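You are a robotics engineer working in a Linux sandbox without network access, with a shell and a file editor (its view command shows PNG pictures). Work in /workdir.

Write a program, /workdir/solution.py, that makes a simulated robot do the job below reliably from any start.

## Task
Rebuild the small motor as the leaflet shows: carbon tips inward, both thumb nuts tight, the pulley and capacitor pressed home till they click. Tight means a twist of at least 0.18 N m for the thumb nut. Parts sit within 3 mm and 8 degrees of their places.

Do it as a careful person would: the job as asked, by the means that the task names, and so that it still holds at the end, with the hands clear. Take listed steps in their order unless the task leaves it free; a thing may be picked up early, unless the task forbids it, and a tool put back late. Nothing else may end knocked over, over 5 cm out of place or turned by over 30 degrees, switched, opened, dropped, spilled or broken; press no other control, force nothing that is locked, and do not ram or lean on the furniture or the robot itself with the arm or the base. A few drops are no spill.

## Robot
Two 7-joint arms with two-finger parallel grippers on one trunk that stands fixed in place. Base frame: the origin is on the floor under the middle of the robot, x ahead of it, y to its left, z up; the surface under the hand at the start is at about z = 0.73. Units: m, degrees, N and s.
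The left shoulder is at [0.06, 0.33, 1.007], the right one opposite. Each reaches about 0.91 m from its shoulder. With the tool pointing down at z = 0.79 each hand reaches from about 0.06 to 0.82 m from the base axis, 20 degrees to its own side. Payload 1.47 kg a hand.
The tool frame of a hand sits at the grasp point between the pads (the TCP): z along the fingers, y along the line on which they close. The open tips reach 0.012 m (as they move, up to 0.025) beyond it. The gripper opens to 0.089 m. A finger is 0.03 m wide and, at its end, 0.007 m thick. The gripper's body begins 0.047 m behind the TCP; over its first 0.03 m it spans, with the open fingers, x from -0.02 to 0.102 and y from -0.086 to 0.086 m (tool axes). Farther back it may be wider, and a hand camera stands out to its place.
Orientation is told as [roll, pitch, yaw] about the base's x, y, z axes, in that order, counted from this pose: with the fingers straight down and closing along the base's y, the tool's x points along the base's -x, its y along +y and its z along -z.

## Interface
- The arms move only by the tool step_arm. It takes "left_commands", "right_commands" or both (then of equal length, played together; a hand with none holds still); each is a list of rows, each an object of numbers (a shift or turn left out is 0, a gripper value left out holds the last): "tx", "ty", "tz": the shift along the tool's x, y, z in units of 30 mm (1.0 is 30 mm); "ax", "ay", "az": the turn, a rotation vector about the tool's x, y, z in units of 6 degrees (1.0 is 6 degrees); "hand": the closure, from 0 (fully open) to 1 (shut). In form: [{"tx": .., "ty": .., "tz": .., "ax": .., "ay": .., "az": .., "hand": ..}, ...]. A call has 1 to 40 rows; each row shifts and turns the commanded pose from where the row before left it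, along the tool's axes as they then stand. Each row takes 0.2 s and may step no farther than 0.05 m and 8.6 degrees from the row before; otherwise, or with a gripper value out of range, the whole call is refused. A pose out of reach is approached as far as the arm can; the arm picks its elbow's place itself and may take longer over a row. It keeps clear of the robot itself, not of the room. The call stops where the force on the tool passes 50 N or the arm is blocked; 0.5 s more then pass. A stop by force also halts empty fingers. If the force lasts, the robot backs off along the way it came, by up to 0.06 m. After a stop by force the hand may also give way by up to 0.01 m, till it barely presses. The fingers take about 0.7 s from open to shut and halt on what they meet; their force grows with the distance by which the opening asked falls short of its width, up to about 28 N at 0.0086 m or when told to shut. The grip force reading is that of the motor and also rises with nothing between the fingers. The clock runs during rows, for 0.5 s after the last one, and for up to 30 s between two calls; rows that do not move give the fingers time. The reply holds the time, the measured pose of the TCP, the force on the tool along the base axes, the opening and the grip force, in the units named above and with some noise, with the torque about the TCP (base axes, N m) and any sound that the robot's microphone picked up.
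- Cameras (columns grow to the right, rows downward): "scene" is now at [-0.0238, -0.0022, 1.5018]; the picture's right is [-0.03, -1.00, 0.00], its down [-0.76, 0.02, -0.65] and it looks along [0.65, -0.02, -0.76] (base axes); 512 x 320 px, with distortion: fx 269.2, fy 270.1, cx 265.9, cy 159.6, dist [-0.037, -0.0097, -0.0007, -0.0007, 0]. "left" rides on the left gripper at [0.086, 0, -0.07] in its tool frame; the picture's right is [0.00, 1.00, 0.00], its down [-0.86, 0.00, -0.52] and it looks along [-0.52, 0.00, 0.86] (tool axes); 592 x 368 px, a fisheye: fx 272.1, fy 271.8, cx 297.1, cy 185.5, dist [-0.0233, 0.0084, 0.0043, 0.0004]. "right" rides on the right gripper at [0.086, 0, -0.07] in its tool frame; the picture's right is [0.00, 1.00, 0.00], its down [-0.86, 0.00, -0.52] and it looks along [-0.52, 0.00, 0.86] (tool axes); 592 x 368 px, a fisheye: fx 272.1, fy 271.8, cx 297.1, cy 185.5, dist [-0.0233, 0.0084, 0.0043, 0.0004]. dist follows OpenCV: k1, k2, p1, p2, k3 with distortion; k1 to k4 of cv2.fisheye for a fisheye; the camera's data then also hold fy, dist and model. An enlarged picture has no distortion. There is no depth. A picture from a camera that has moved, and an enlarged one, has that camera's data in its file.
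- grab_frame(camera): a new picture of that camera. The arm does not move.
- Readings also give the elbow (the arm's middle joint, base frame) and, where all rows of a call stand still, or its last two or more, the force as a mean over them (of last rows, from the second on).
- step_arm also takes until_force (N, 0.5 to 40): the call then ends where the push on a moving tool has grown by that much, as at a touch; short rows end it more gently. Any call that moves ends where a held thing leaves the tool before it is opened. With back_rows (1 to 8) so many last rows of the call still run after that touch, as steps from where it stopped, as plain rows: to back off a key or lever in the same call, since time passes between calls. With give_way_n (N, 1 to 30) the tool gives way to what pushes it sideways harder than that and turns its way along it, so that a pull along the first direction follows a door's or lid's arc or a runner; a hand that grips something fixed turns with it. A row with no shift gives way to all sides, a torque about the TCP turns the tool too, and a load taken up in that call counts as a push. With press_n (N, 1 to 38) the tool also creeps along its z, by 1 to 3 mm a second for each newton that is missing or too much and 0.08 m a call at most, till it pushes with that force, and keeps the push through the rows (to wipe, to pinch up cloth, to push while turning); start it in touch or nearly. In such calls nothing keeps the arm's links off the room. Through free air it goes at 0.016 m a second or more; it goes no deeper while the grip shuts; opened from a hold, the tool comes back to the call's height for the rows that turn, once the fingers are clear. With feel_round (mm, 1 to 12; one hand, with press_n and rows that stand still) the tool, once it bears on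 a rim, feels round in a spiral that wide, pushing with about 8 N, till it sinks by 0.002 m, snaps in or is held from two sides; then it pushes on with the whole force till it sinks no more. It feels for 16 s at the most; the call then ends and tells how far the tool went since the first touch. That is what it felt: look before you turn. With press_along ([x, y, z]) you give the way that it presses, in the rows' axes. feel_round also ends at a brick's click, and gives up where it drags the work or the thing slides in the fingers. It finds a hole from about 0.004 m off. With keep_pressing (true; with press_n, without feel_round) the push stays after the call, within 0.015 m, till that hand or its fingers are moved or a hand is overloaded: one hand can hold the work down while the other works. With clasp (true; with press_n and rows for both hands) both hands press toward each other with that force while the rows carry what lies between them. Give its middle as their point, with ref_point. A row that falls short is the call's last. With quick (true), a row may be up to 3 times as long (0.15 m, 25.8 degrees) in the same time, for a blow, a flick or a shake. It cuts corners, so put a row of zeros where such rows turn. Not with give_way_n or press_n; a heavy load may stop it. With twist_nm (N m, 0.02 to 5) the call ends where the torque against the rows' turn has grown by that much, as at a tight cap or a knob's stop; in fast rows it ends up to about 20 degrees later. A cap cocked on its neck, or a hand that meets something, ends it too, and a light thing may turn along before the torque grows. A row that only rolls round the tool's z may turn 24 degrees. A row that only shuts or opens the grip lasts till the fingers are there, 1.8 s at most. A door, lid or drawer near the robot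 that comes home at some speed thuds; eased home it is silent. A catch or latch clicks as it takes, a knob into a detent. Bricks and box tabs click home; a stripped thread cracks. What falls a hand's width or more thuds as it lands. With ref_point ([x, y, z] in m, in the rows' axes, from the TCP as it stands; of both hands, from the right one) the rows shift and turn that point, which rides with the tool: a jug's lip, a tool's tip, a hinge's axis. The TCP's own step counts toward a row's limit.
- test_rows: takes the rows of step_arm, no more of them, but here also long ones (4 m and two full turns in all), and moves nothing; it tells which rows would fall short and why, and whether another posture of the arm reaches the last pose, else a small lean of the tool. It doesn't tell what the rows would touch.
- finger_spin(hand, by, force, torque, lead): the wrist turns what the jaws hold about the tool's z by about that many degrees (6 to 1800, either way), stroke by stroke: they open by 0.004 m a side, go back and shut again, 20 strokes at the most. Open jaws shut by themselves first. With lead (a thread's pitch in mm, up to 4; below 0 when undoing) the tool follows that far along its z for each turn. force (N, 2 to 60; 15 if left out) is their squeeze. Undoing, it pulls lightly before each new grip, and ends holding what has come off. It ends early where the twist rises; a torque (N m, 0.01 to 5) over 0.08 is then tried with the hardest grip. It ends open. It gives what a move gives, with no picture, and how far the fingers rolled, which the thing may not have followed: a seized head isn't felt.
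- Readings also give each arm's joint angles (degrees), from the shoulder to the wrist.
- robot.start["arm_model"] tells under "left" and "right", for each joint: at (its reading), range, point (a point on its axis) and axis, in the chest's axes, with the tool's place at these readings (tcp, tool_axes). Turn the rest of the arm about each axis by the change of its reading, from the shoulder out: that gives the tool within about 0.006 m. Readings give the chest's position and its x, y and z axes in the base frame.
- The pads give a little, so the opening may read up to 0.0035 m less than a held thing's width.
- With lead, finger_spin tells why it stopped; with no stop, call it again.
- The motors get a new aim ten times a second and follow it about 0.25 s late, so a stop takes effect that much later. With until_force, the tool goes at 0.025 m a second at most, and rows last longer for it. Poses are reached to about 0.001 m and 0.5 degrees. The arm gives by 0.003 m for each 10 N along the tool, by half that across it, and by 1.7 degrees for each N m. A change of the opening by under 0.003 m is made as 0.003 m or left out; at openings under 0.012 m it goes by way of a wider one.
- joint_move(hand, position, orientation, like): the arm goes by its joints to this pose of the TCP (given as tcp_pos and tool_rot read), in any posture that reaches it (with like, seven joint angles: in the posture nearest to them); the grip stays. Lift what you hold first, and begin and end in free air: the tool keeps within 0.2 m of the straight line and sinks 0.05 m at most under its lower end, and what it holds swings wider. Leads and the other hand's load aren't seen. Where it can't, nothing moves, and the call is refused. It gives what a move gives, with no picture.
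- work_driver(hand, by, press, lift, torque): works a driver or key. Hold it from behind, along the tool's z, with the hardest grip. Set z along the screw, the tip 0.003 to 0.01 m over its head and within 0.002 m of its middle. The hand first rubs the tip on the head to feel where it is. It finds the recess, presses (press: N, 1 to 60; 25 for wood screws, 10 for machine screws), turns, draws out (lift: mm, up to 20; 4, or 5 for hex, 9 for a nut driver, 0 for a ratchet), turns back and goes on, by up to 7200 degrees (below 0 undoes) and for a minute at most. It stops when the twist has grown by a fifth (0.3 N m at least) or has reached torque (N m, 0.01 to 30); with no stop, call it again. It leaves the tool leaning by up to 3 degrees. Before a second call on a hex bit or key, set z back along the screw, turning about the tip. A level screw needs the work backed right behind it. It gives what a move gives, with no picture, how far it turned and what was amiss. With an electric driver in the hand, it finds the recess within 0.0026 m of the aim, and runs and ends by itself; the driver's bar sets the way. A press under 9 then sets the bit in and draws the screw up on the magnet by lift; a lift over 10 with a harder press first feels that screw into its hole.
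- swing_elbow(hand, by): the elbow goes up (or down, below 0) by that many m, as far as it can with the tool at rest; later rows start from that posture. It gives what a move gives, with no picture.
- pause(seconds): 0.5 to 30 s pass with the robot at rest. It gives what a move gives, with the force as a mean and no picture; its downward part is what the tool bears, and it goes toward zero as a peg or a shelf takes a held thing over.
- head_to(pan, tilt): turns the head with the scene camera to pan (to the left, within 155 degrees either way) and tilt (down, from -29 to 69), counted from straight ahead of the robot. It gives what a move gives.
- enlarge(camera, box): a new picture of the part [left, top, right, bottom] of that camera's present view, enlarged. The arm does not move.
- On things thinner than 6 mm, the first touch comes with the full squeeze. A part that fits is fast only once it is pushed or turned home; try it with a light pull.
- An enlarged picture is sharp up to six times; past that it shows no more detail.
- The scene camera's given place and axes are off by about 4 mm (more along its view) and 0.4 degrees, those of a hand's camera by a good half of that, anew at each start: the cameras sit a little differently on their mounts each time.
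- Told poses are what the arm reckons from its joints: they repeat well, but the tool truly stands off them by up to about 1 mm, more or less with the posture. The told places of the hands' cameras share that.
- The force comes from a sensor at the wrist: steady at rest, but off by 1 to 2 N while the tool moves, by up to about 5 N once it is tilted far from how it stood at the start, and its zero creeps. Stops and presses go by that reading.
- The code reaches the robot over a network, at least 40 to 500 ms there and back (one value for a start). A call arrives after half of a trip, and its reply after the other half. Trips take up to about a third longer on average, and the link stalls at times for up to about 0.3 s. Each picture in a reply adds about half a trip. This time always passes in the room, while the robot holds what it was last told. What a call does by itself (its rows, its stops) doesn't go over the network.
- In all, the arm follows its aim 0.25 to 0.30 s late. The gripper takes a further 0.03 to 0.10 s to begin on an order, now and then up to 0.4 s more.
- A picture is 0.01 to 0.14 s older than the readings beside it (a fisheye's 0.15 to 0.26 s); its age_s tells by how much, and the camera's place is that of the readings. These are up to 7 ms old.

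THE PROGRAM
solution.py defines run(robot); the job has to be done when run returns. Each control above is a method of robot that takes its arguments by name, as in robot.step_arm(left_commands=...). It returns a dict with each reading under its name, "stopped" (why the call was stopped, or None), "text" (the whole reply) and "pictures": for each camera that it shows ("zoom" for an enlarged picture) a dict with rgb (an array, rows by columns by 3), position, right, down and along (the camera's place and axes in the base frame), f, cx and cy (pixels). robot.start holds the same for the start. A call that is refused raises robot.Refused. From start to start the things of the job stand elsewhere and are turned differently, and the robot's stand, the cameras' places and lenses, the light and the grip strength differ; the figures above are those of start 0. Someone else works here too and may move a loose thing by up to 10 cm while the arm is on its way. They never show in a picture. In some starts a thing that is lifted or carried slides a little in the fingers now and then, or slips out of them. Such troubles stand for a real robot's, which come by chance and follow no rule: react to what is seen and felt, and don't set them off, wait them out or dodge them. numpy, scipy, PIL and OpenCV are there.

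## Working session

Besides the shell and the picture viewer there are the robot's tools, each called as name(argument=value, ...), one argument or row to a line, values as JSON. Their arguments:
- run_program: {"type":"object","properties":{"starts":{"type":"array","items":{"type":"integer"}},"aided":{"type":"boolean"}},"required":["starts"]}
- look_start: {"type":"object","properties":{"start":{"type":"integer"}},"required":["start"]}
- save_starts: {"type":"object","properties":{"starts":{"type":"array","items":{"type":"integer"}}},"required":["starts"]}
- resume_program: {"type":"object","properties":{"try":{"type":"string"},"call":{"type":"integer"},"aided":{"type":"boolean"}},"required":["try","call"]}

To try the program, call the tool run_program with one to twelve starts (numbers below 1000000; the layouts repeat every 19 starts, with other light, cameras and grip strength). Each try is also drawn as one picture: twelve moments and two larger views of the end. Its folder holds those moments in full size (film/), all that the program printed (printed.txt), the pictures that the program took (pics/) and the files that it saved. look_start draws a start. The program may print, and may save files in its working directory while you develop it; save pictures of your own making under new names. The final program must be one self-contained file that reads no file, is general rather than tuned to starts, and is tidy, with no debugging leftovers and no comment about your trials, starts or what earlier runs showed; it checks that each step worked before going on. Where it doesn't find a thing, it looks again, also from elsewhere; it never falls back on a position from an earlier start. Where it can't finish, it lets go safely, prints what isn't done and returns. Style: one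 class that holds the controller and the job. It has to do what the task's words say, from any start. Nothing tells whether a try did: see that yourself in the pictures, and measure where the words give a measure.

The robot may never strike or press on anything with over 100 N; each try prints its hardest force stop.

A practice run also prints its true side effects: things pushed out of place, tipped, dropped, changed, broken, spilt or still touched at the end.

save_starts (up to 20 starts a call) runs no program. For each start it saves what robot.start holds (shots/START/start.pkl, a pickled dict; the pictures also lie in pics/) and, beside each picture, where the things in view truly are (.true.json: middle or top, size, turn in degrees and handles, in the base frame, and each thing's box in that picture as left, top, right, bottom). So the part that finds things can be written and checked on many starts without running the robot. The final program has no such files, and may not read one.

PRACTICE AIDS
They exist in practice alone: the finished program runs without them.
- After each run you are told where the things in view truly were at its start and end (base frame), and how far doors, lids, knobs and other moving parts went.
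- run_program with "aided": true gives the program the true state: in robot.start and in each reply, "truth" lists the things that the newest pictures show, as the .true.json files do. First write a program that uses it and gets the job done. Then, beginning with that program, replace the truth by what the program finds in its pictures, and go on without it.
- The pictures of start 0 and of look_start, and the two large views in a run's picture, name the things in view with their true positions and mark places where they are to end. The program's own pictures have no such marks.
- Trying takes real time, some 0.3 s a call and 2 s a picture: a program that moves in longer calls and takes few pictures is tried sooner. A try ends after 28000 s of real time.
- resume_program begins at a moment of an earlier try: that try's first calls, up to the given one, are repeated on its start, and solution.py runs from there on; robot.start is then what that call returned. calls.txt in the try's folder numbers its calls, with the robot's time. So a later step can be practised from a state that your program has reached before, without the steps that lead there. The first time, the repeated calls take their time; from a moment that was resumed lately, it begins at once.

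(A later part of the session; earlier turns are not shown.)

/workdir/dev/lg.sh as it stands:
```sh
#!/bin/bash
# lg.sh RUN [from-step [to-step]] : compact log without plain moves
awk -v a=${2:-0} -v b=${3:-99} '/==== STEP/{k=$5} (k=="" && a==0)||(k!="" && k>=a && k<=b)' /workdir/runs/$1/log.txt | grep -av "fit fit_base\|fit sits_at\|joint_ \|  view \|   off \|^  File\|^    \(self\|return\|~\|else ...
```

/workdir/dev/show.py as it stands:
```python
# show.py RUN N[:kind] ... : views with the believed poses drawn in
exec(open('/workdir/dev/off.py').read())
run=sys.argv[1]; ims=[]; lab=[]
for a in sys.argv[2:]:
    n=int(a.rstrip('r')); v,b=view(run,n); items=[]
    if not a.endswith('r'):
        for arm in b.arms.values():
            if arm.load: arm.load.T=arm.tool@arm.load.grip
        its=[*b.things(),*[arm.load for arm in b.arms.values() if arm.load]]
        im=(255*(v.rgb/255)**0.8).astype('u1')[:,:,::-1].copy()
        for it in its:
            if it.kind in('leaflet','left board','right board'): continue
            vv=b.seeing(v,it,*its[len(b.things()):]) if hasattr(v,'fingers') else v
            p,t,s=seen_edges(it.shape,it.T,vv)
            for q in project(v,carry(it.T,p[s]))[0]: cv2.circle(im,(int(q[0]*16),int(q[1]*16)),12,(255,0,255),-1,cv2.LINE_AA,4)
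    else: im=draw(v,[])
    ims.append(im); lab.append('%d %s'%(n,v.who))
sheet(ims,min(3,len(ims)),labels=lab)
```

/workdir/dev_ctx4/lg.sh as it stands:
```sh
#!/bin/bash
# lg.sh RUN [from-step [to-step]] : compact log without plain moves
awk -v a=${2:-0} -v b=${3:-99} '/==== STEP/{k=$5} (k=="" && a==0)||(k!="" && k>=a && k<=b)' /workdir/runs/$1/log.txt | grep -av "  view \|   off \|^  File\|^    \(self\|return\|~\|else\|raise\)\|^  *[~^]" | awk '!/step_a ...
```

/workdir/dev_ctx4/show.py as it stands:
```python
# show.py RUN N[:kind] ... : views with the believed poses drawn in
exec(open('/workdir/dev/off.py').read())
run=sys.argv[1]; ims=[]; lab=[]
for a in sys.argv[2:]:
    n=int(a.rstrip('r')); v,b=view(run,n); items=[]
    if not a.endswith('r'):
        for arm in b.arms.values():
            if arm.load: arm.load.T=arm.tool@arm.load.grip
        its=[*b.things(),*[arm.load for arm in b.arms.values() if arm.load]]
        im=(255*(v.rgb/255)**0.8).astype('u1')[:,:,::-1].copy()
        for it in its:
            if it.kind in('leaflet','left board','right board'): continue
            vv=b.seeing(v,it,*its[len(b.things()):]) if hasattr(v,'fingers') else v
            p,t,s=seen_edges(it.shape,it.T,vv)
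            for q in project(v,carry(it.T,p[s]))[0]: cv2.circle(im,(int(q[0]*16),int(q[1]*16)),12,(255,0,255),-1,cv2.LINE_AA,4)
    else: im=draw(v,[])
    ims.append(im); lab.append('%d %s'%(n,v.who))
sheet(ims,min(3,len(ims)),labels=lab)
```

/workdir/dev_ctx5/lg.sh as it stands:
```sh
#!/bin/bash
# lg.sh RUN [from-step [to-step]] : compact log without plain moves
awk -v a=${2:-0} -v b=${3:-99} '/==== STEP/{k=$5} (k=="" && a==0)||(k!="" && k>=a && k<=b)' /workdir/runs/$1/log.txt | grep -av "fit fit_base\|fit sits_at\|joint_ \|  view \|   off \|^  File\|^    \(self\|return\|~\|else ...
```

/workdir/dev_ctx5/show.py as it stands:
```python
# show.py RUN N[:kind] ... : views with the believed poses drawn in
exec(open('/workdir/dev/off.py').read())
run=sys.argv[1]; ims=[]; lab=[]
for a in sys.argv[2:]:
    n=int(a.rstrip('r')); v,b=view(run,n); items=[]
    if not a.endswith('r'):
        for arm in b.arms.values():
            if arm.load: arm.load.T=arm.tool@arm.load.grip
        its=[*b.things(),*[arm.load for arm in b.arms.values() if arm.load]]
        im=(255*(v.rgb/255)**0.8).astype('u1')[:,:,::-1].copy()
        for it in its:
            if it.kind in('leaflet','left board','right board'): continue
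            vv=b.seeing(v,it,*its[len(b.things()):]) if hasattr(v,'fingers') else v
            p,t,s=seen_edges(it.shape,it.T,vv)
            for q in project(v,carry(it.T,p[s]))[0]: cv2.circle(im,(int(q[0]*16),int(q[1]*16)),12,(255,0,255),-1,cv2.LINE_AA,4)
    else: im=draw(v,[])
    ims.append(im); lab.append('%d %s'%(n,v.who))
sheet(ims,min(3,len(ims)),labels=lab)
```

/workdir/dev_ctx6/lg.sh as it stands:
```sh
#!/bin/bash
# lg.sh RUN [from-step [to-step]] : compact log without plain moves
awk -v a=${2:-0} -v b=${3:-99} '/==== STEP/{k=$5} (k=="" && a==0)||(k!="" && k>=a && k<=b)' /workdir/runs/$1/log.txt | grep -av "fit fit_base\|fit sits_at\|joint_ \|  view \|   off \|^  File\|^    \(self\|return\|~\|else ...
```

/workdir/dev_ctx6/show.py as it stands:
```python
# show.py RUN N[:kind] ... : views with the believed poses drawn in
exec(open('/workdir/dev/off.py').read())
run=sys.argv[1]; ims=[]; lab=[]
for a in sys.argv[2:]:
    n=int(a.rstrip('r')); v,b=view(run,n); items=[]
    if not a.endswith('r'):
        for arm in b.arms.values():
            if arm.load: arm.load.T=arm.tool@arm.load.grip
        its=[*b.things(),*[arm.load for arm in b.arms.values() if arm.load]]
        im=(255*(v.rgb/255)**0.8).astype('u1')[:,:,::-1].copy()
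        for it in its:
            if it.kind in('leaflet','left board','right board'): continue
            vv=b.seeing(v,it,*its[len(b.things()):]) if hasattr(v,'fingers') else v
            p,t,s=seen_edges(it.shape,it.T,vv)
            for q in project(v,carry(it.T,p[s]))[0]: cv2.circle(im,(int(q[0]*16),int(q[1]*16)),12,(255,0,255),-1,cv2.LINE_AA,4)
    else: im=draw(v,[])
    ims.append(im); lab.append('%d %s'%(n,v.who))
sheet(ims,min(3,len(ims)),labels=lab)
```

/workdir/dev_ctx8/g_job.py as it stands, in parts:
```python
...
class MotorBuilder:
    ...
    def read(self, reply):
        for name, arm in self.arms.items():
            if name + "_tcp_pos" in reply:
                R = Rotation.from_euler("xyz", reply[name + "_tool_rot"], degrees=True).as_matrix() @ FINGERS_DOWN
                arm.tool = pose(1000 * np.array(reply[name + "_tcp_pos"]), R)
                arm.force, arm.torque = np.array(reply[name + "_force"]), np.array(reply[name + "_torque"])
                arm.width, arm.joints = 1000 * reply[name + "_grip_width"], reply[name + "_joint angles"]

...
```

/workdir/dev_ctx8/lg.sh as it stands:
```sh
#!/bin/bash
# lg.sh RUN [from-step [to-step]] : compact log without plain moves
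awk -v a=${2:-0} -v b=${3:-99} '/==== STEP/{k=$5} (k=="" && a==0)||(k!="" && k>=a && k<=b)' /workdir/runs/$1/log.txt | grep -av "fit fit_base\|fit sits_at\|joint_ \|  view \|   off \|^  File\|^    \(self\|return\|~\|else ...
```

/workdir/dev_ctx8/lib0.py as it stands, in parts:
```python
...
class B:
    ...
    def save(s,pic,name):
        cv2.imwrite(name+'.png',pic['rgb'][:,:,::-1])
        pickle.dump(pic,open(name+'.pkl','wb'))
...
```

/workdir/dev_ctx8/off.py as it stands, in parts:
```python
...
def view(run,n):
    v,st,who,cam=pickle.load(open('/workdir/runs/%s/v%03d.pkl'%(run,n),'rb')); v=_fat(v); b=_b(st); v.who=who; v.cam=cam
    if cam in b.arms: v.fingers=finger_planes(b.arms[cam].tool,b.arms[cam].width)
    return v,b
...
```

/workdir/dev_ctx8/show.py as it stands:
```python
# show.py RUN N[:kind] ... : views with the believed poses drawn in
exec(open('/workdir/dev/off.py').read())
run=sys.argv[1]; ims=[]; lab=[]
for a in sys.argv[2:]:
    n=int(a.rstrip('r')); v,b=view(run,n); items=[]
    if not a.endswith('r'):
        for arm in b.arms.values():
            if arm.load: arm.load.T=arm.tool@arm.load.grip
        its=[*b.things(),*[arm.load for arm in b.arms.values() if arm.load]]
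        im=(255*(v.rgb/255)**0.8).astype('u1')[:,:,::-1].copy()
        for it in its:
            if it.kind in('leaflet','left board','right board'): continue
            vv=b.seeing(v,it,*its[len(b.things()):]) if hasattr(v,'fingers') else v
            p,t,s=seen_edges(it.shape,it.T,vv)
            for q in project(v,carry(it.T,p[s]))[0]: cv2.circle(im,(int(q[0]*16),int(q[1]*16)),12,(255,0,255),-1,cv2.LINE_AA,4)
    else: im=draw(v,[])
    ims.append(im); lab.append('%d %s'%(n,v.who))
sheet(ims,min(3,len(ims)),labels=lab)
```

View /tmp/m.png

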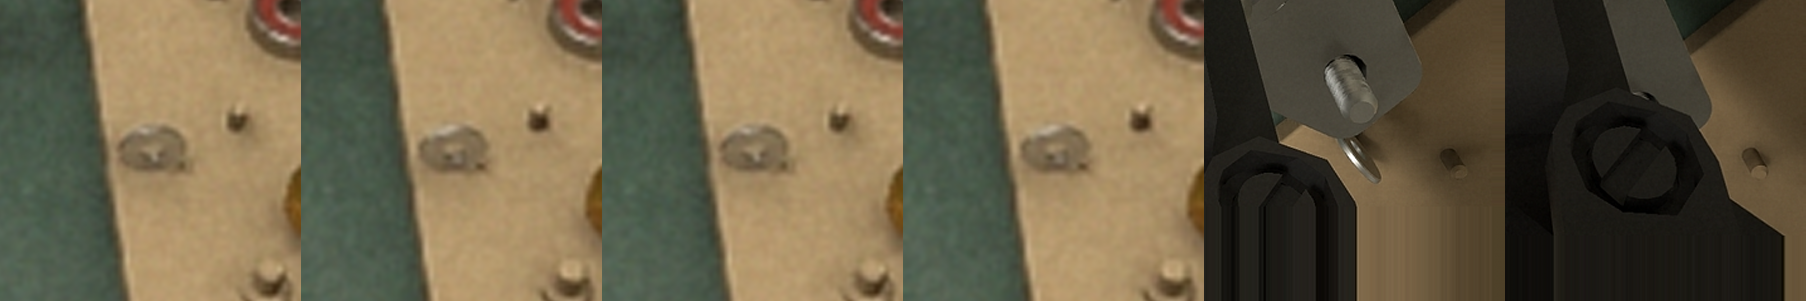

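```bash
cd /workdir; W=170 dev/lg.sh 024_start76 17 18 | grep -av "spots\|PARTS [0-9]*s$\|SITS\|locate sc0.[0-6]" | head -60; echo; W=200 dev/lg.sh 024_start84 17 18 | grep -av "spots\|PARTS [0-9]*s$" | head -90
```

```text
[482 1388] ==== STEP 17 capacitor call 482 
[486 1399] note capacitor sc1.08 [726.6 174.3 751.3] z[0.29 0.96 0. ] 
[488 1406] note capacitor sc1.11 [726.3 174.1 751.3] z[0.29 0.96 0. ] 
[488 1406] plan capacitor 4.0 left w 24 [19. 0. 35.] yaw-107 lean-15 roll0 c1.7 l0.0 | yaw-165 lean75 roll-0 c2.0 l0.0 
[490 1410] step_a l 9 {'until_force': 6} [730.2 186.9 769.7] F [0. -0.3 -0.5]  w33.1 
[494 1418] step_a l 1 [608.7 24. 932.1] F [0.1 -0.3 -0.6]  w13.7 heard: thud
[494 1418] !!!! SETBACK test drop at 0.65
[494 1418] ==== STEP 17 capacitor call 494 recover
[495 1422] step_a l 18 [330.7 581.1 1008.9] F [-0.1 -0.6 -0.8]  w13.7 [-139 56 122 127 -45 91 41] heard: thud
[504 1435] locate sc0.72 sup0.59
[511 1463] locate sc0.75 sup0.44
[534 1515] ==== STEP 17 capacitor call 534 
[534 1515] !!!! SETBACK no capacitor is to be seen
[534 1515] ==== STEP 17 capacitor call 534 recover
[546 1538] locate sc0.72 sup0.57
[570 1597] ==== STEP 17 capacitor call 570 
[570 1597] !!!! SETBACK no capacitor is to be seen
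[570 1597] ==== STEP 17 capacitor call 570 recover
[582 1619] locate sc0.87 sup0.66
[606 1678] ==== STEP 17 capacitor call 606 
[606 1678] !!!! SETBACK no capacitor is to be seen
[606 1678] ==== STEP 17 capacitor call 606 recover
[620 1702] ==== STEP 17 capacitor call 620 
[624 1720] !!!! SETBACK the capacitor is not where it was
[624 1720] ==== STEP 17 capacitor call 624 recover
[633 1737] ==== STEP 17 capacitor call 633 
[635 1748] note capacitor sc0.99 [572.1 -58.6 770.7] z[0.46 0.03 0.89] 
[639 1766] note capacitor sc1.07 [567.4 -58.3 764.6] z[0.42 0.02 0.91] 
[641 1770] follow sc0.79 sup0.77
[641 1770] note capacitor sc0.79 [569.5 -57.1 756.8] z[0.39 0.05 0.92] 
[641 1770] plan capacitor 1.7 right w 24 [14. 0. 43.] yaw-159 lean7 roll-6 c0.6 l0.0 | yaw-166 lean30 roll-0 c0.3 l0.0 
[643 1776] step_a r 10 {'until_force': 6} [567. -60.9 782.6] F [0.2 0.3 0.8]  w34.0 
[645 1778] !!!! SETBACK the fingers did not close on the capacitor
[645 1778] ==== STEP 17 capacitor call 645 recover
[679 1854] ==== STEP 17 capacitor call 679 
[679 1854] !!!! SETBACK no capacitor is to be seen
[679 1854] ==== STEP 17 capacitor call 679 recover
[689 1869] ==== STEP 17 capacitor call 689 
[692 1884] !!!! SETBACK the capacitor is not where it was
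[692 1884] ==== STEP 17 capacitor call 692 recover
[731 1973] ==== STEP 17 capacitor call 731 
[731 1973] !!!! SETBACK no capacitor is to be seen
[731 1973] ==== STEP 17 capacitor call 731 recover
[743 2004] locate sc0.79 sup0.63
[767 2063] ==== STEP 17 capacitor call 767 
[767 2063] !!!! SETBACK no capacitor is to be seen

[406 1298] ==== STEP 17 capacitor call 406 
[409 1308] note capacitor sc1.18 [695.1 211.3 750.8] z[0.94 -0.04 -0.33] 
[411 1322] note capacitor sc1.29 [696.2 213.6 748.1] z[0.95 -0.03 -0.31] 
[411 1322] plan capacitor 8.2 left w 24 [18. 0. 10.] yaw-182 lean12 roll0 c0.1 l0.0 | yaw-180 lean30 roll0 c8.1 l0.4 STAGE
[413 1327] step_a l 10 {'until_force': 6} [691.2 213.2 768.9] F [-0.4 0.2 0.3]  w34.4 
[416 1335] step_a l 16 {'until_force': 4} [570.4 232. 769.7] F [-1.1 -0.2 2.7]  w24.3 [-25 27 31 128 -103 14 99] stopped in row 16 (left hand): FORCE
[420 1343] note capacitor sc1.22 [581.5 232.3 751.3] z[1. -0.02 0. ] 
[422 1350] follow sc0.07 sup0.00
[422 1350] !!!! SETBACK the capacitor does not lie as it did
[422 1350] ==== STEP 17 capacitor call 422 recover
[427 1357] PARTS 1s capacitor 1.16 [600 310 751] up0.0;
[427 1357] ==== STEP 17 capacitor call 427 
[429 1365] note capacitor sc1.25 [600.7 309.7 751.5] z[0.35 0.94 0. ] 
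[431 1372] note capacitor sc1.20 [601.4 310.4 751.5] z[0.35 0.94 0. ] 
[431 1372] plan capacitor 2.7 left w 24 [18. 0. 31.] yaw-111 lean-15 roll0 c0.4 l0.0 | yaw-165 lean75 roll0 c2.1 l0.0 
[433 1376] step_a l 9 {'until_force': 6} [605.2 319.9 768.8] F [1.8 1.1 -0.9]  w33.6 
[436 1382] step_a l 1 [582.9 243.1 931.1] F [1.4 1. -1.1]  w33.6 heard: thud
[437 1383] !!!! SETBACK test drop at 0.20
[437 1383] ==== STEP 17 capacitor call 437 recover
[442 1388] PARTS 0s capacitor 1.22 [566 208 759] up-1.0;
[442 1388] ==== STEP 17 capacitor call 442 
[448 1404] note capacitor sc1.23 [565.8 208. 759.3] z[0. 0. -1.] 
[450 1417] note capacitor sc1.20 [565.3 208.7 759.3] z[-0. 0. -1.] 
[450 1417] plan capacitor 10.1 left w 24 [16. 0. 4.] yaw-222 lean-30 roll-0 c0.7 l0.0 | yaw-135 lean60 roll0 c9.0 l0.0 STAGE
[452 1422] step_a l 10 {'until_force': 6} [576.5 198.3 775.4] F [-0.4 -0.2 -3. ]  w32.8 
[455 1434] step_a l 16 {'until_force': 4} [569.7 220.7 764.8] F [-3.5 -0.8 3.5]  w24.8 
[459 1443] note capacitor sc1.25 [581.6 230.5 751.5] z[0.71 0.71 0. ] 
[461 1449] note capacitor sc1.18 [581.9 231. 751.5] z[0.71 0.71 0. ] 
[461 1449] plan capacitor 2.6 left w 24 [18. 0. 31.] yaw-135 lean-15 roll0 c0.4 l0.0 | yaw-165 lean75 roll0 c2.1 l0.0 
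[463 1454] step_a l 9 {'until_force': 6} [589.5 238.2 769. ] F [1.4 0.9 -1.6]  w33.6 
[467 1461] held sup0.98 sc1.14
[467 1461] sight capacitor [-0.6 -0.8 0.1] [-0. -0.1 -0. ] 
[469 1470] step_a l 27 {'until_force': 8} [496. -59.6 790.8] F [-1.6 -0.3 3.2]  w24.8 
[473 1476] step_a l 12 {'until_force': 6} [495.3 -60.5 782.1] F [-1.6 -0.7 4.4]  w24.8 stopped in row 9 (left hand): FORCE
[473 1476] SHORT 6.9 gate 9.0 end -2.0 dF [0. -0.5 1.2]
[474 1479] step_a l 10 {'press_n': 30, 'press_along': [-0.9668233886044595, -0.0004458367272737185, 0.2554453688697509]} [495.5 -60.6 775.1] F [-11.2 5.4 29.4]  w24.8 heard: snap
[476 1483] ==== STEP 18 pulley call 476 
[478 1490] note pulley sc1.00 [375.9 -221.2 746.2] z[-0.99 0.14 0.07] 
[479 1498] step_a l 22 [362.3 -219.4 902.6] F [-0.2 0.2 3.2]  w38.4 left hand out of reach, approached as far as the arm can: row 18 (row 18: the arm would meet the other arm; short by 0.019 m and 0.0
[482 1506] step_a l 7 [362.9 -219. 918.3] F [-0.2 0.4 3.1]  w38.4 left hand out of reach, approached as far as the arm can: row 2 (row 2: the arm would meet the other arm; short by 0.009 m and 0.0 deg
[486 1522] step_a l 7 [362.8 -219.6 917.7] F [-0.6 0.4 3.4]  w38.4 left hand out of reach, approached as far as the arm can: row 2 (row 2: the arm would meet the other arm; short by 0.009 m and 0.0 de
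[486 1522] !!!! SETBACK the left hand does not reach where it should
[486 1522] ==== STEP 18 pulley call 486 recover
[491 1532] PARTS 3s pulley 1.13 [372 -224 744] up0.0;
[491 1532] ==== STEP 18 pulley call 491 
[493 1542] note pulley sc0.99 [375.7 -221.2 746.1] z[-0.99 0.14 0.07] 
[494 1550] step_a l 22 [362.7 -219.9 910. ] F [-0.4 0.5 3. ]  w38.4 left hand out of reach, approached as far as the arm can: row 18 (row 18: the arm would meet the other arm; short by 0.026 m and 0.0
[497 1559] step_a l 7 [362.6 -219.5 910.3] F [-0.6 0.4 3.1]  w38.4 left hand out of reach, approached as far as the arm can: row 3 (row 3: the arm would meet the other arm; short by 0.037 m and 0.0 de
[501 1574] step_a l 7 [362.1 -219.7 910.1] F [-0.7 0.5 3.4]  w38.4 left hand out of reach, approached as far as the arm can: row 3 (row 3: the arm would meet the other arm; short by 0.037 m and 0.0 de
[501 1574] !!!! SETBACK the left hand does not reach where it should
[501 1574] ==== STEP 18 pulley call 501 recover
[506 1584] PARTS 3s pulley 1.14 [372 -224 744] up0.0;
[506 1584] ==== STEP 18 pulley call 506 
[508 1594] note pulley sc1.00 [375.1 -222.3 744.7] z[-0.99 0.13 0. ] 
[510 1603] note pulley sc1.20 [372.3 -222. 744.7] z[-0.99 0.13 0. ] 
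[510 1603] plan pulley 2.9 left w 30 [17. 0. 24.] yaw-7 lean-15 roll0 c0.8 l0.0 | yaw-240 lean75 roll0 c2.0 l0.0 
[512 1608] step_a l 9 {'until_force': 6} [358.9 -219.7 761.1] F [-1. 0.3 0.3]  w38.4 
[514 1616] step_a l 32 [429. 99.1 936.1] F [4.4 2.8 1.6]  w19.5 [112 -45 -113 164 -52 -41 -28] heard: thud stopped in row 30 (left hand): the held thing left the tool; the commanded pose is now the me
[514 1616] !!!! SETBACK the left hand was stopped: stopped in row 30 (left hand): the held thing left the tool; the commanded pose is now the measured one
[514 1616] ==== STEP 18 pulley call 514 recover
[519 1624] PARTS 4s pulley 1.10 [425 -33 739] up1.0;
[519 1624] ==== STEP 18 pulley call 519 
[525 1647] note pulley sc1.07 [429.4 -31.9 739.8] z[0. -0. -1.] 
[527 1659] note pulley sc1.10 [429.3 -31.4 739.8] z[0. 0. -1.] 
[527 1659] plan pulley 12.2 left w 30 [12. 0. -9.] yaw-229 lean-15 roll-0 c0.3 l0.0 | yaw90 lean75 roll0 c10.4 l0.0 STAGE
[529 1664] step_a l 9 {'until_force': 6} [437.2 -40.8 759.7] F [-1.1 0.3 -1.7]  w38.4 
[533 1679] step_a l 16 {'until_force': 4} [596.7 317.7 764.5] F [5.9 3.3 0.3]  w27.2 
[537 1686] note pulley sc0.92 [590.9 300.7 753.9] z[-0.04 -1. 0. ] 
[539 1694] note pulley sc1.35 [592.8 298.4 753.9] z[-0.02 -1. 0. ] 
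[539 1694] plan pulley 2.6 left w 30 [17. 0. 24.] yaw89 lean-15 roll0 c0.5 l0.0 | yaw-240 lean75 roll0 c2.0 l0.0 
[541 1698] step_a l 9 {'until_force': 6} [592.1 285.2 770.9] F [-1.5 -0.4 -0.8]  w38.4 
[543 1706] step_a l 28 [430.1 99.2 918.2] F [4.8 2.3 1.5]  w19.5 [41 -12 -28 160 122 52 -157] heard: thud stopped in row 27 (left hand): the held thing left the tool; the commanded pose is now the mea
[543 1706] !!!! SETBACK the left hand was stopped: stopped in row 27 (left hand): the held thing left the tool; the commanded pose is now the measured one
[543 1706] ==== STEP 18 pulley call 543 recover
[547 1712] PARTS 4s pulley 1.07 [462 -40 744] up-0.0;
[547 1712] ==== STEP 18 pulley call 547 
[549 1726] note pulley sc0.93 [463.6 -39.4 746.8] z[-0.87 0.49 0.08] 
[551 1733] note pulley sc1.23 [462. -40.1 744.8] z[-0.88 0.48 0. ] 
[551 1733] plan pulley 2.8 right w 30 [17. 0. 24.] yaw-28 lean-15 roll0 c0.7 l0.0 | yaw-120 lean75 roll-0 c1.9 l0.0 
[553 1739] step_a r 10 {'until_force': 6} [450.3 -32.8 762.1] F [0.5 -0.3 -0.3]  w39.2 
[556 1751] !!!! SETBACK joint_move was refused: it found no way there; nothing moved
[560 1762] !!!! SETBACK joint_move was refused: it found no way there; nothing moved
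[564 1768] held sup1.00 sc1.18
[564 1768] sight pulley [-1. -0.6 0.7] [-0.1 1.3 -0.2] 
[569 1778] step_a r 12 {'until_force': 6} [545.8 -14.5 898.9] F [3.4 0.5 -0.6]  w27.5 [15 15 7 132 130 49 -155] stopped in row 12 (right hand): FORCE
[569 1778] SHORT 4.6 gate 16.5 end -2.0 dF [0.3 0. 0.9]
[570 1781] step_a r 10 {'press_n': 30, 'press_along': [-0.9622179935292854, -0.0004752184386337399, 0.2722798323341481]} [547.6 -13.1 887.7] F [-5.2 -4.3 29.8]  w28.0 [15 18 7 132 131 52 -159] heard: 
```

```bash
cd /workdir; for r in 020_start1 020_start2 021_start41 024_start76 024_start79; do grep -a -B0 -A14 "step_a.*held thing left" runs/$r/log.txt | grep -a "step_a.*held thing\|PARTS" | sed 's/  */ /g; s/F \[.*w/w/; s/(.*//' | cut -c1-220; done; sed -n '/^\[541 /,/^\[544 /p' runs/024_start84/log.txt | cut -c1-200
```

```text
[139 403] step_a l 30 [552.6 188. 937.9] w the measured one
[146 408] PARTS 39s sleeve 1.18 [ 531 -191 754] up1.0; pulley 1.16 [ 600 -432 749] up1.0; bracket 1.12 [ 636 -306 746] up1.0; sleeve 1.12 [690 65 745] up1.0; sleeve 1.10 [ 678 -210 754] up1.0; fan 1.06 [ 734 -388 744] up
[385 944] step_a r 16 [ 605.6 -129.7 934.7] w the measured one
[392 948] PARTS 5s pulley 1.17 [ 606 -438 740] up1.0; capacitor 1.03 [816 256 742] up-0.0; nut 1.02 [ 514 -234 747] up1.0; nut 1.00 [ 588 -187 747] up1.0;
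[274 813] step_a r 19 [ 663.8 -278.2 999. ] w the measured one
[281 816] PARTS 30s bracket 1.09 [ 554 -165 745] up-1.0; nut 1.06 [ 414 -165 747] up1.0; washer 1.06 [ 499 -102 740] up1.0; sleeve 1.04 [522 281 754] up1.0; fan 1.04 [ 636 -199 744] up1.0; nut 1.03 [ 447 -102 747] up1.0;
[157 520] step_a r 14 [578.6 57.1 936.2] w the measured one
[162 527] PARTS 3s sleeve 1.09 [ 639 -298 754] up1.0; sleeve 1.06 [657 66 745] up1.0; sleeve 0.93 [ 502 -128 738] up0.1; sleeve 0.74 [ 514 -457 737] up0.0;
[327 995] step_a r 13 [ 593.7 -184.6 991.3] w the measured one
[332 1002] PARTS 3s fan 0.88 [ 712 -145 739] up1.0;
[243 596] step_a l 27 [606.1 262.1 934.4] w the measured one
[251 602] PARTS 6s sleeve 1.01 [643 297 745] up0.0;
[426 987] step_a r 17 [ 482.1 -289.4 934.1] w the measured one
[434 993] PARTS 3s nut 1.05 [ 486 -285 747] up1.0; nut 1.04 [ 467 -232 747] up1.0;
[42 155] step_a l 31 [520.3 60.5 940. ] w the measured one
[46 162] PARTS 1s bearing 1.03 [539 49 734] up1.0; bearing 0.82 [ 676 -244 744] up1.0;
[142 454] step_a l 34 [656.9 130.1 939.2] w the measured one
[147 460] PARTS 13s holder 0.81 [674 103 745] up-0.0;
[541 1698]   step_a l 9 {'until_force': 6} [592.1 285.2 770.9] F [-1.5 -0.4 -0.8] M [ 0.07 -0.22 -0.06] w38.4 
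[542 1700]   step_a l 1  [592.  285.2 770.9] F [-1.3 -0.4 -0.8] M [ 0.06 -0.2  -0.05] w28.0 
[543 1706]   step_a l 28  [430.1  99.2 918.2] F [4.8 2.3 1.5] M [ 0.07  0.28 -0.74] w19.5 [  41  -12  -28  160  122   52 -157] heard: thud stopped in row 27 (left hand): the held thing left the tool; 
[543 1706]      off [0.7 0.4 1.3] [-0.3  0.1  0.1]
[543 1706] !!!! SETBACK the left hand was stopped: stopped in row 27 (left hand): the held thing left the tool; the commanded pose is now the measured one
[543 1706] ==== STEP 18 pulley call 543 recover
[544 1712]   step_a l 23  [ 329.6  580.3 1010.2] F [-0.4  0.2 -0.9] M [-0.04 -0.08  0.  ] w19.5 
```

```bash
cd /workdir; python dev/show.py 024_start84 510 539 551 564 2>&1 | tail -3; ls -la /tmp/m.png
```

```text
-rw-r--r-- 1 agent agent 1949120 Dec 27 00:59 /tmp/m.png
```

View /tmp/m.png

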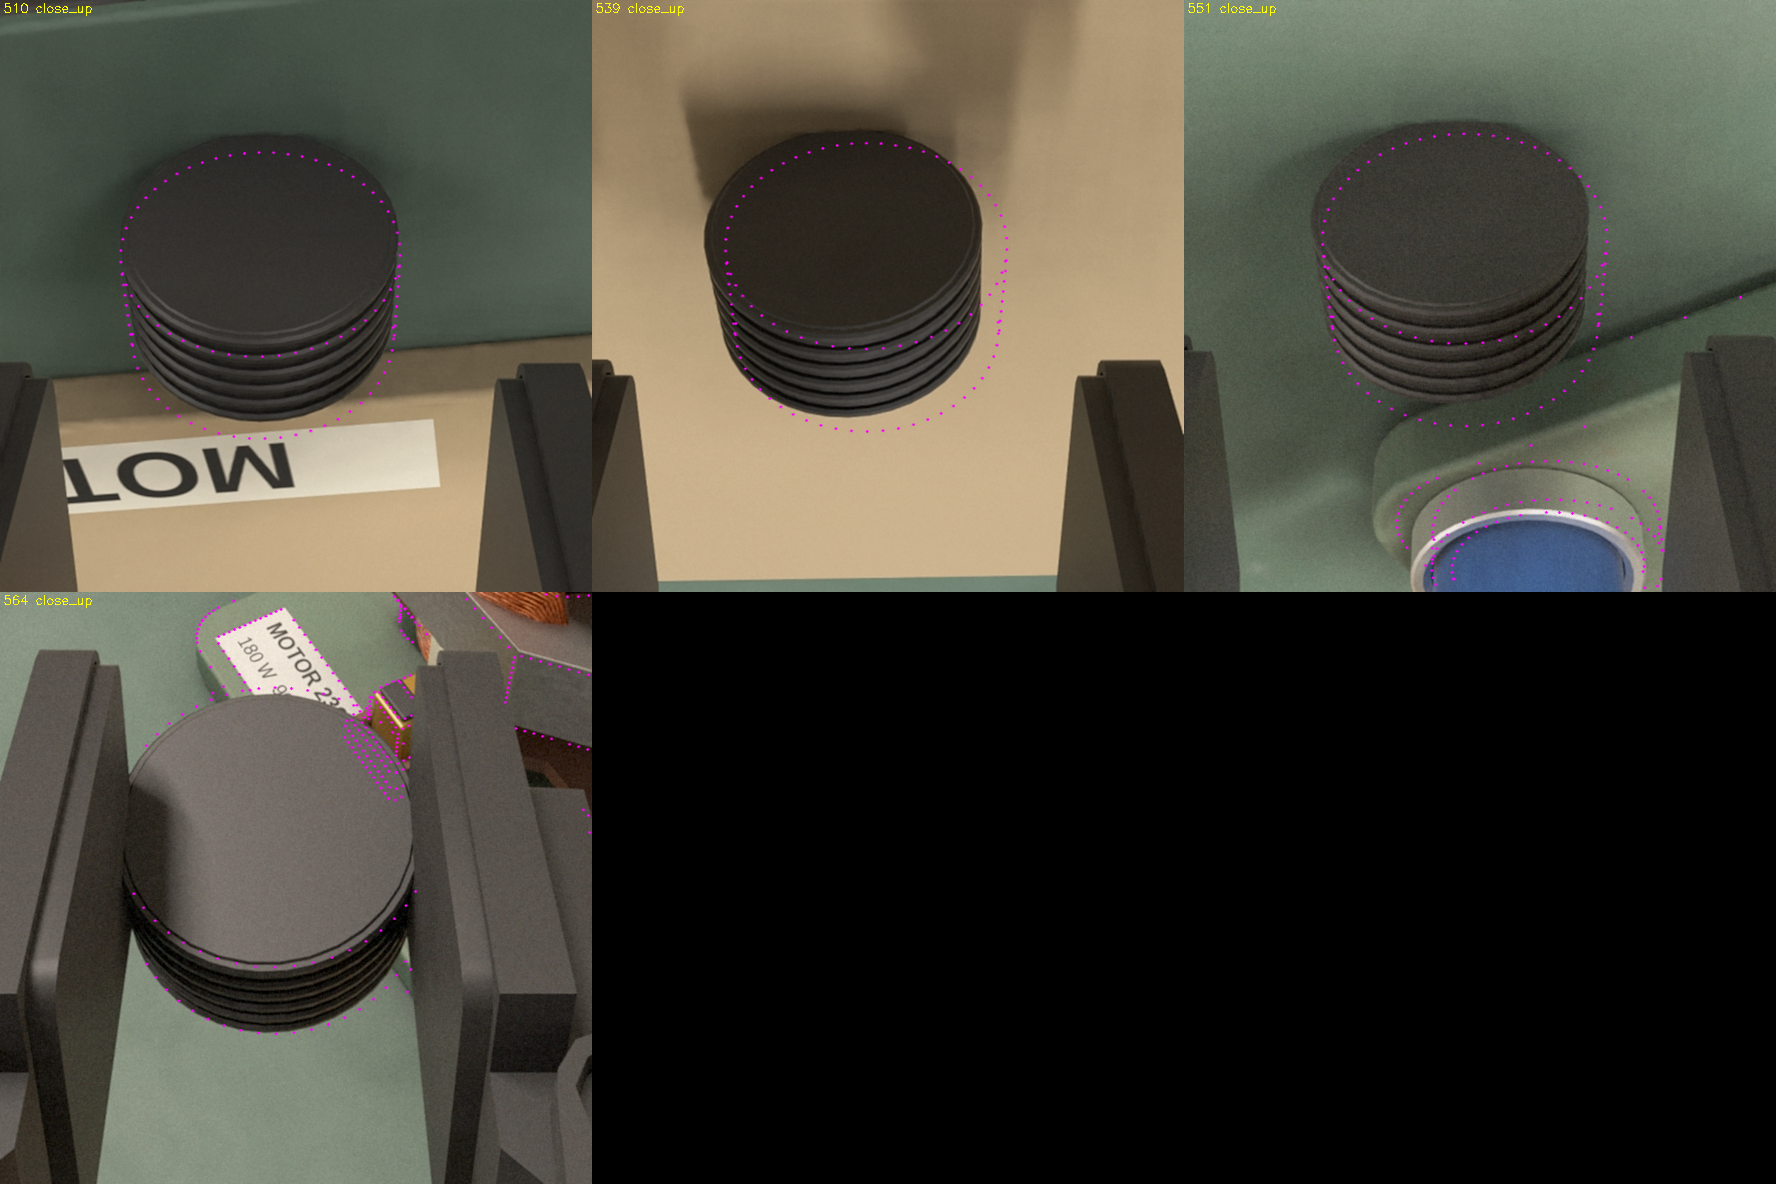

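```bash
cd /workdir; ls runs/024_start84/film; python dev/show.py 024_start84 409r 448r 450r 467r 551r 563r 2>&1 | tail -3; python - <<'EOF'
from PIL import Image
im=Image.open('/tmp/m.png'); im.resize((im.width*2//3,im.height*2//3)).save('/tmp/m.png')
EOF
```

```text
00_0s.png
01_49s.png
02_107s.png
03_190s.png
04_274s.png
05_386s.png
06_538s.png
07_752s.png
08_1105s.png
09_1322s.png
10_1550s.png
11_1791s.png
```

View /tmp/m.png

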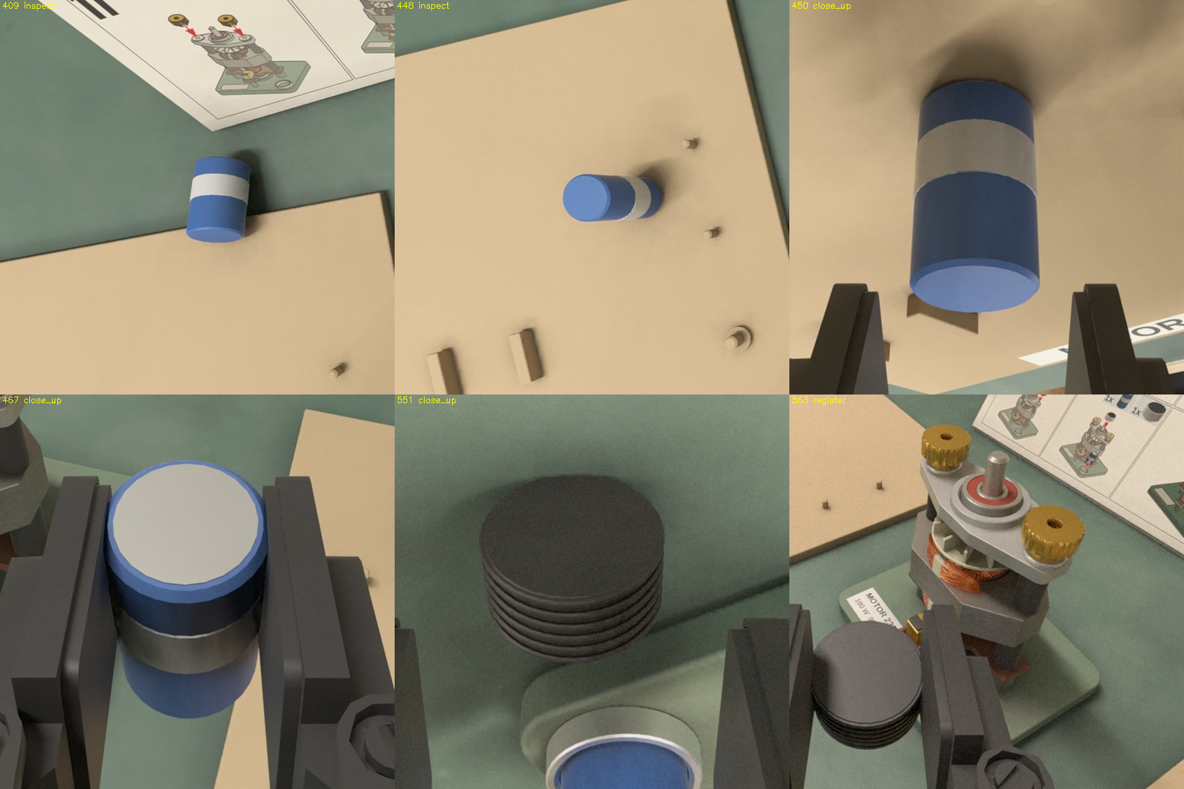

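```bash
cd /workdir; cat > /tmp/t2.py <<'EOF'
exec(open('/workdir/dev/off.py').read())
run='024_start76'
for n in (635,639,641):
    v,b=view(run,n); print(n,v.who)
EOF
python /tmp/t2.py; python dev/show.py 024_start76 635 639 641 2>&1 | tail -3;  python - <<'EOF'
from PIL import Image
im=Image.open('/tmp/m.png'); im.resize((im.width*3//4,im.height*3//4)).save('/tmp/m.png')
EOF
grep -a "^\[6[23][0-9] " runs/024_start76/log.txt | grep -av "view\|off\|step_a" | cut -c1-170 | head -20; cat dev/b_shapes.py | sed -n 1,166p
```

```text
635 inspect
639 close_up
641 close_up
[620 1702]     fit fit_base base sup0.77 sc1.10 [604.4  -0.3 743.4] z[ 0. -0.  1.] yaw-90.6 d [-0.7  0.5 -0. ] [ 0. -0. -0.]
[620 1702] ==== STEP 17 capacitor call 620 
[620 1702]     plan capacitor 1.6 right w 24 [-12.   0.  41.] yaw-107 lean19 roll0 c0.2 l0.0 | yaw74 lean-15 roll0 c0.9 l0.0 
[620 1702]     plan capacitor 1.6 right w 24 [-12.   0.  41.] yaw-107 lean19 roll0 c0.2 l0.0 | yaw74 lean-15 roll0 c0.9 l0.0 
[622 1714]   joint_ l 0 {'position': [0.33, 0.58, 1.01], 'orientation': [0.0, 0.0, -137.19117496792157], 'like': [-42.808825032078445, -20.903329344154564, 0.0, 129.87772
[624 1720]     locate sc0.54 sup0.36
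[624 1720] !!!! SETBACK the capacitor is not where it was
[624 1720] ==== STEP 17 capacitor call 624 recover
[631 1728] PARTS 0s
[633 1737]     fit fit_base base sup0.77 sc1.11 [604.5  -0.  743.4] z[ 0. -0.  1.] yaw-90.7 d [0.1 0.2 0. ] [ 0.  -0.  -0.1]
[633 1737] ==== STEP 17 capacitor call 633 
[633 1737]     plan capacitor 1.2 left w 24 [11.  0. 38.] yaw46 lean-17 roll0 c0.6 l0.0 | yaw-151 lean30 roll-0 c0.5 l0.0 
[633 1737]     plan capacitor 1.2 left w 24 [11.  0. 38.] yaw46 lean-17 roll0 c0.6 l0.0 | yaw-151 lean30 roll-0 c0.5 l0.0 
[635 1748]     note capacitor sc0.99 [572.1 -58.6 770.7] z[0.46 0.03 0.89] 
[635 1748]     plan capacitor 4.2 right w 24 [20.  0. 40.] yaw-149 lean20 roll-13 c2.1 l0.0 | yaw-151 lean45 roll-0 c0.7 l0.0 
[637 1761]   joint_ l 0 {'position': [0.33, 0.58, 1.01], 'orientation': [0.0, 0.0, -137.19117496792157], 'like': [-42.808825032078445, -20.903329344154564, 0.0, 129.87772
[639 1766]     note capacitor sc1.07 [567.4 -58.3 764.6] z[0.42 0.02 0.91] 
[639 1766]     plan capacitor 2.5 right w 24 [11.  0. 38.] yaw-163 lean6 roll-6 c2.1 l0.0 | yaw-151 lean30 roll-0 c0.3 l0.0 
# ---------------------------------------------------------------- shapes
# A shape is a list of features: convex solids, edges that show in pictures, and painted surface points.

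# Each paint's mean and spread of log(red / green), log(blue / green) and log brightness, counted from the table's.
COLOURS = {
    "green": ((0.00, 0.00, -0.20), (0.06, 0.06, 0.50)), "wood": ((0.35, -0.16, 0.25), (0.05, 0.055, 0.45)),
    "paper": ((0.22, 0.00, 0.70), (0.07, 0.10, 0.35)),
    "black": ((0.22, 0.02, -0.95), (0.11, 0.11, 0.35)), "grey": ((0.21, 0.06, 0.25), (0.05, 0.06, 0.35)),
    "steel": ((0.22, 0.03, 0.25), (0.07, 0.08, 0.50)), "brass": ((0.47, -0.78, -0.05), (0.12, 0.26, 0.55)),
    "copper": ((0.85, -0.47, -0.20), (0.17, 0.20, 0.55)), "red": ((0.80, 0.00, 0.00), (0.17, 0.08, 0.45)),
    "brown": ((0.58, -0.12, -0.15), (0.07, 0.08, 0.45)), "blue": ((-0.20, 0.65, 0.00), (0.22, 0.24, 0.60)),
    "cream": ((0.235, -0.07, 0.35), (0.035, 0.05, 0.35)), "iron": ((0.26, -0.03, -0.25), (0.07, 0.08, 0.35)),
}
PAINTS = list(COLOURS)


def circle_points(r, at=(0, 0), n=16, start=0.0, end=360.0):
    a = np.radians(start + (end - start) * (np.arange(n) + 0.5) / n)
    return np.c_[np.cos(a), np.sin(a)] * r + at


def rectangle(x0, x1, y0, y1):
    return np.array([[x0, y0], [x1, y0], [x1, y1], [x0, y1]], float)


def quartered(corners):
    """The outline of which these corners are the first quadrant."""
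    q = np.array(corners, float)
    return np.vstack([q, q[::-1] * [-1, 1], -q, q[::-1] * [1, -1]])


def at_height(points, z):
    return np.c_[points, np.full(len(points), float(z))]


def line(p, q):
    p, q = np.array(p, float), np.array(q, float)
    n = int(np.clip(norm(q - p) / 1.7 + 0.37, 2, 16))
    return [("edge", p + (q - p) * ((np.arange(n) + 0.7) / (n + 0.4))[:, None], np.tile(unit(q - p), (n, 1)))]


def rim(r, z, at=(0, 0), start=0.0, end=360.0):
    n = int(np.clip(r * 3.7, 14, 56) * (end - start) / 360 + 1.37)
    ring = circle_points(1.0, n=n, start=start, end=end)
    return [("edge", at_height(ring * r + at, z), at_height(ring[:, ::-1] * [-1, 1], 0))]


def contour(polygon, z):
    return sum((line([*p, z], [*q, z]) for p, q in zip(polygon, np.roll(polygon, -1, 0))), [])


def uprights(corners, z0, z1):
    return sum((line([*p, z0], [*p, z1]) for p in corners), [])


def flanks(r, z0, z1, at=(0, 0)):
    """The two outlines of a cylinder, which depend on where it is seen from."""
    return [("flank", np.array([*at, r, z0, z1], float))]


def solid(polygon, z0, z1, paint=None, lid=None):
    return [("solid", np.array(polygon, float), z0, z1, paint, lid or paint)]


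def patch(points, z, paint, normal=1):
    return [("patch", at_height(points, z), np.tile(Z * normal, (len(points), 1)), paint)]


def block(polygon, z0, z1, paint):
    return solid(polygon, z0, z1, paint) + contour(polygon, z0) + contour(polygon, z1) + uprights(polygon, z0, z1)


def cylinder(r, z0, z1, paint, at=(0, 0), lid=None, bevel=0.0):
    body = solid(circle_points(r - bevel, at, 16 if r > 8 else 8), z0, z1, paint, lid)
    return body + rim(r - bevel, z0, at) + rim(r - bevel, z1, at) + flanks(r, z0, z1, at)


def prism_planes(polygon, z0, z1):
    """Outward normals and offsets of a convex prism, repeated up to 18 planes."""
    middle = polygon.mean(0)
    side = np.roll(polygon, -1, 0) - polygon
    normals = unit(side[:, ::-1] * [1, -1])
    normals *= np.sign(np.sum(normals * (polygon - middle), 1))[:, None]
    planes = np.vstack([np.c_[normals, np.zeros(len(side)), np.sum(normals * polygon, 1)], [0, 0, 1, z1], [0, 0, -1, -z0]])
    return planes[np.arange(18) % len(planes)]


def prism_skin(polygon, z0, z1, step):
    """Points on a convex prism, their normals, and whether they lie on its upper face."""
    planes = prism_planes(polygon, z0, z1)
    points, normals = [], []
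    heights = np.linspace(z0, z1, int((z1 - z0) / step + 0.99) + 1)
    for p, q, plane in zip(polygon, np.roll(polygon, -1, 0), planes):
        n = int(norm(q - p) / step + 0.99)
        for z in heights:
            points.append(at_height(p + (q - p) * (np.arange(n) / n)[:, None], z))
            normals.append(np.tile(plane[:3], (n, 1)))
    low, high = polygon.min(0), polygon.max(0)
    grid = np.array(list(itertools.product(*(np.arange(a + step / 2, b, step) for a, b in zip(low, high))))).reshape(-1, 2)
    grid = grid[(grid @ planes[:len(polygon), :2].T - planes[:len(polygon), 3]).max(1) < -0.5]
    for z, sign in ((z0, -1), (z1, 1)):
        points.append(at_height(grid, z))
        normals.append(np.tile(Z * sign, (len(grid), 1)))
    return np.vstack(points), np.vstack(normals)


def depth_in(planes, points):
    """How deep each point lies in each solid; below zero it is outside by at least that much."""
    return -(points @ planes[..., :3].reshape(-1, 3).T - planes[..., 3].ravel()).reshape(len(points), -1, 18).max(2)


def planes_at(T, planes):
    normals = planes[..., :3] @ T[:3, :3].T
    return np.concatenate([normals, (planes[..., 3] + normals @ T[:3, 3])[..., None]], -1)


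def hidden(points, eye, planes, slack=0.2):
    """Whether the line from each point to the eye passes through one of the solids."""
    if not len(planes) or not len(points):
        return np.zeros(len(points), bool)
    flat = planes.reshape(-1, 4).astype(np.float32)
    start = points.astype(np.float32) @ flat[:, :3].T - flat[:, 3] + slack
    rate = eye.astype(np.float32) @ flat[:, :3].T - flat[:, 3] + slack - start
    rate[np.abs(rate) < 1e-6] = 1e-6
    crossing = -start / rate
    shape = (len(points), len(planes), 18)
    enters = np.where(rate < 0, crossing, 0).reshape(shape).max(2)
    leaves = np.where(rate > 0, crossing, 1).reshape(shape).min(2)
    return (enters < leaves).any(1)


def build(features, step=3.0, mark=None, rests=()):
    of = lambda kind: [f[1:] for f in features if f[0] == kind]
    planes = np.array([prism_planes(*s[:3]) for s in of("solid")])
    skin, painted = [], [(p, n, np.full(len(p), PAINTS.index(paint))) for p, n, paint in of("patch")]
    for polygon, z0, z1, paint, lid in of("solid"):
        points, normals = prism_skin(polygon, z0, z1, step)
        outside = depth_in(planes, points + 0.3 * normals).max(1) < 0
        skin.append(points[outside])
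        upper = normals[:, 2] > 0.5
        inner = (normals[:, 2] != 0) | ((points[:, 2] > z0) & (points[:, 2] < z1))
        for mask, colour in ((~upper, paint), (upper, lid)):
            if colour in PAINTS:
                keep = mask & outside & inner
                painted.append((points[keep], normals[keep], np.full(keep.sum(), PAINTS.index(colour))))
    skin = np.vstack(skin)
    middle = (skin.min(0) + skin.max(0)) / 2
    stack = lambda rows, k, width: np.concatenate([r[k] for r in rows]) if rows else np.zeros((0, width))
    return SimpleNamespace(
        planes=planes, corners=[np.vstack([at_height(s[0], s[1]), at_height(s[0], s[2])]) for s in of("solid")], skin=skin, middle=middle, radius=norm(skin - middle).max(),
        edges=stack(of("edge"), 0, 3), tangents=stack(of("edge"), 1, 3), flanks=[f[0] for f in of("flank")],
        spots=stack(painted, 0, 3), spot_normals=stack(painted, 1, 3), paints=stack(painted, 2, 0), mark=mark, rests=rests)


def outline(shape, eye):
    """Edge points and their tangents, with the cylinders' flanks as they show from the eye (shape's frame)."""
    points, tangents = [shape.edges], [shape.tangents]
    for x, y, r, z0, z1 in shape.flanks:
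        towards = eye[:2] - (x, y)
        spread = np.arccos(min(r / max(norm(towards), 1e-6), 1.0))
        for a in np.arctan2(towards[1], towards[0]) + np.array([-spread, spread]):
            foot = x + r * np.cos(a), y + r * np.sin(a)
            _, along, direction = line([*foot, z0], [*foot, z1])[0]
            points.append(along)
            tangents.append(direction)
    return np.vstack(points), np.vstack(tangents)
```

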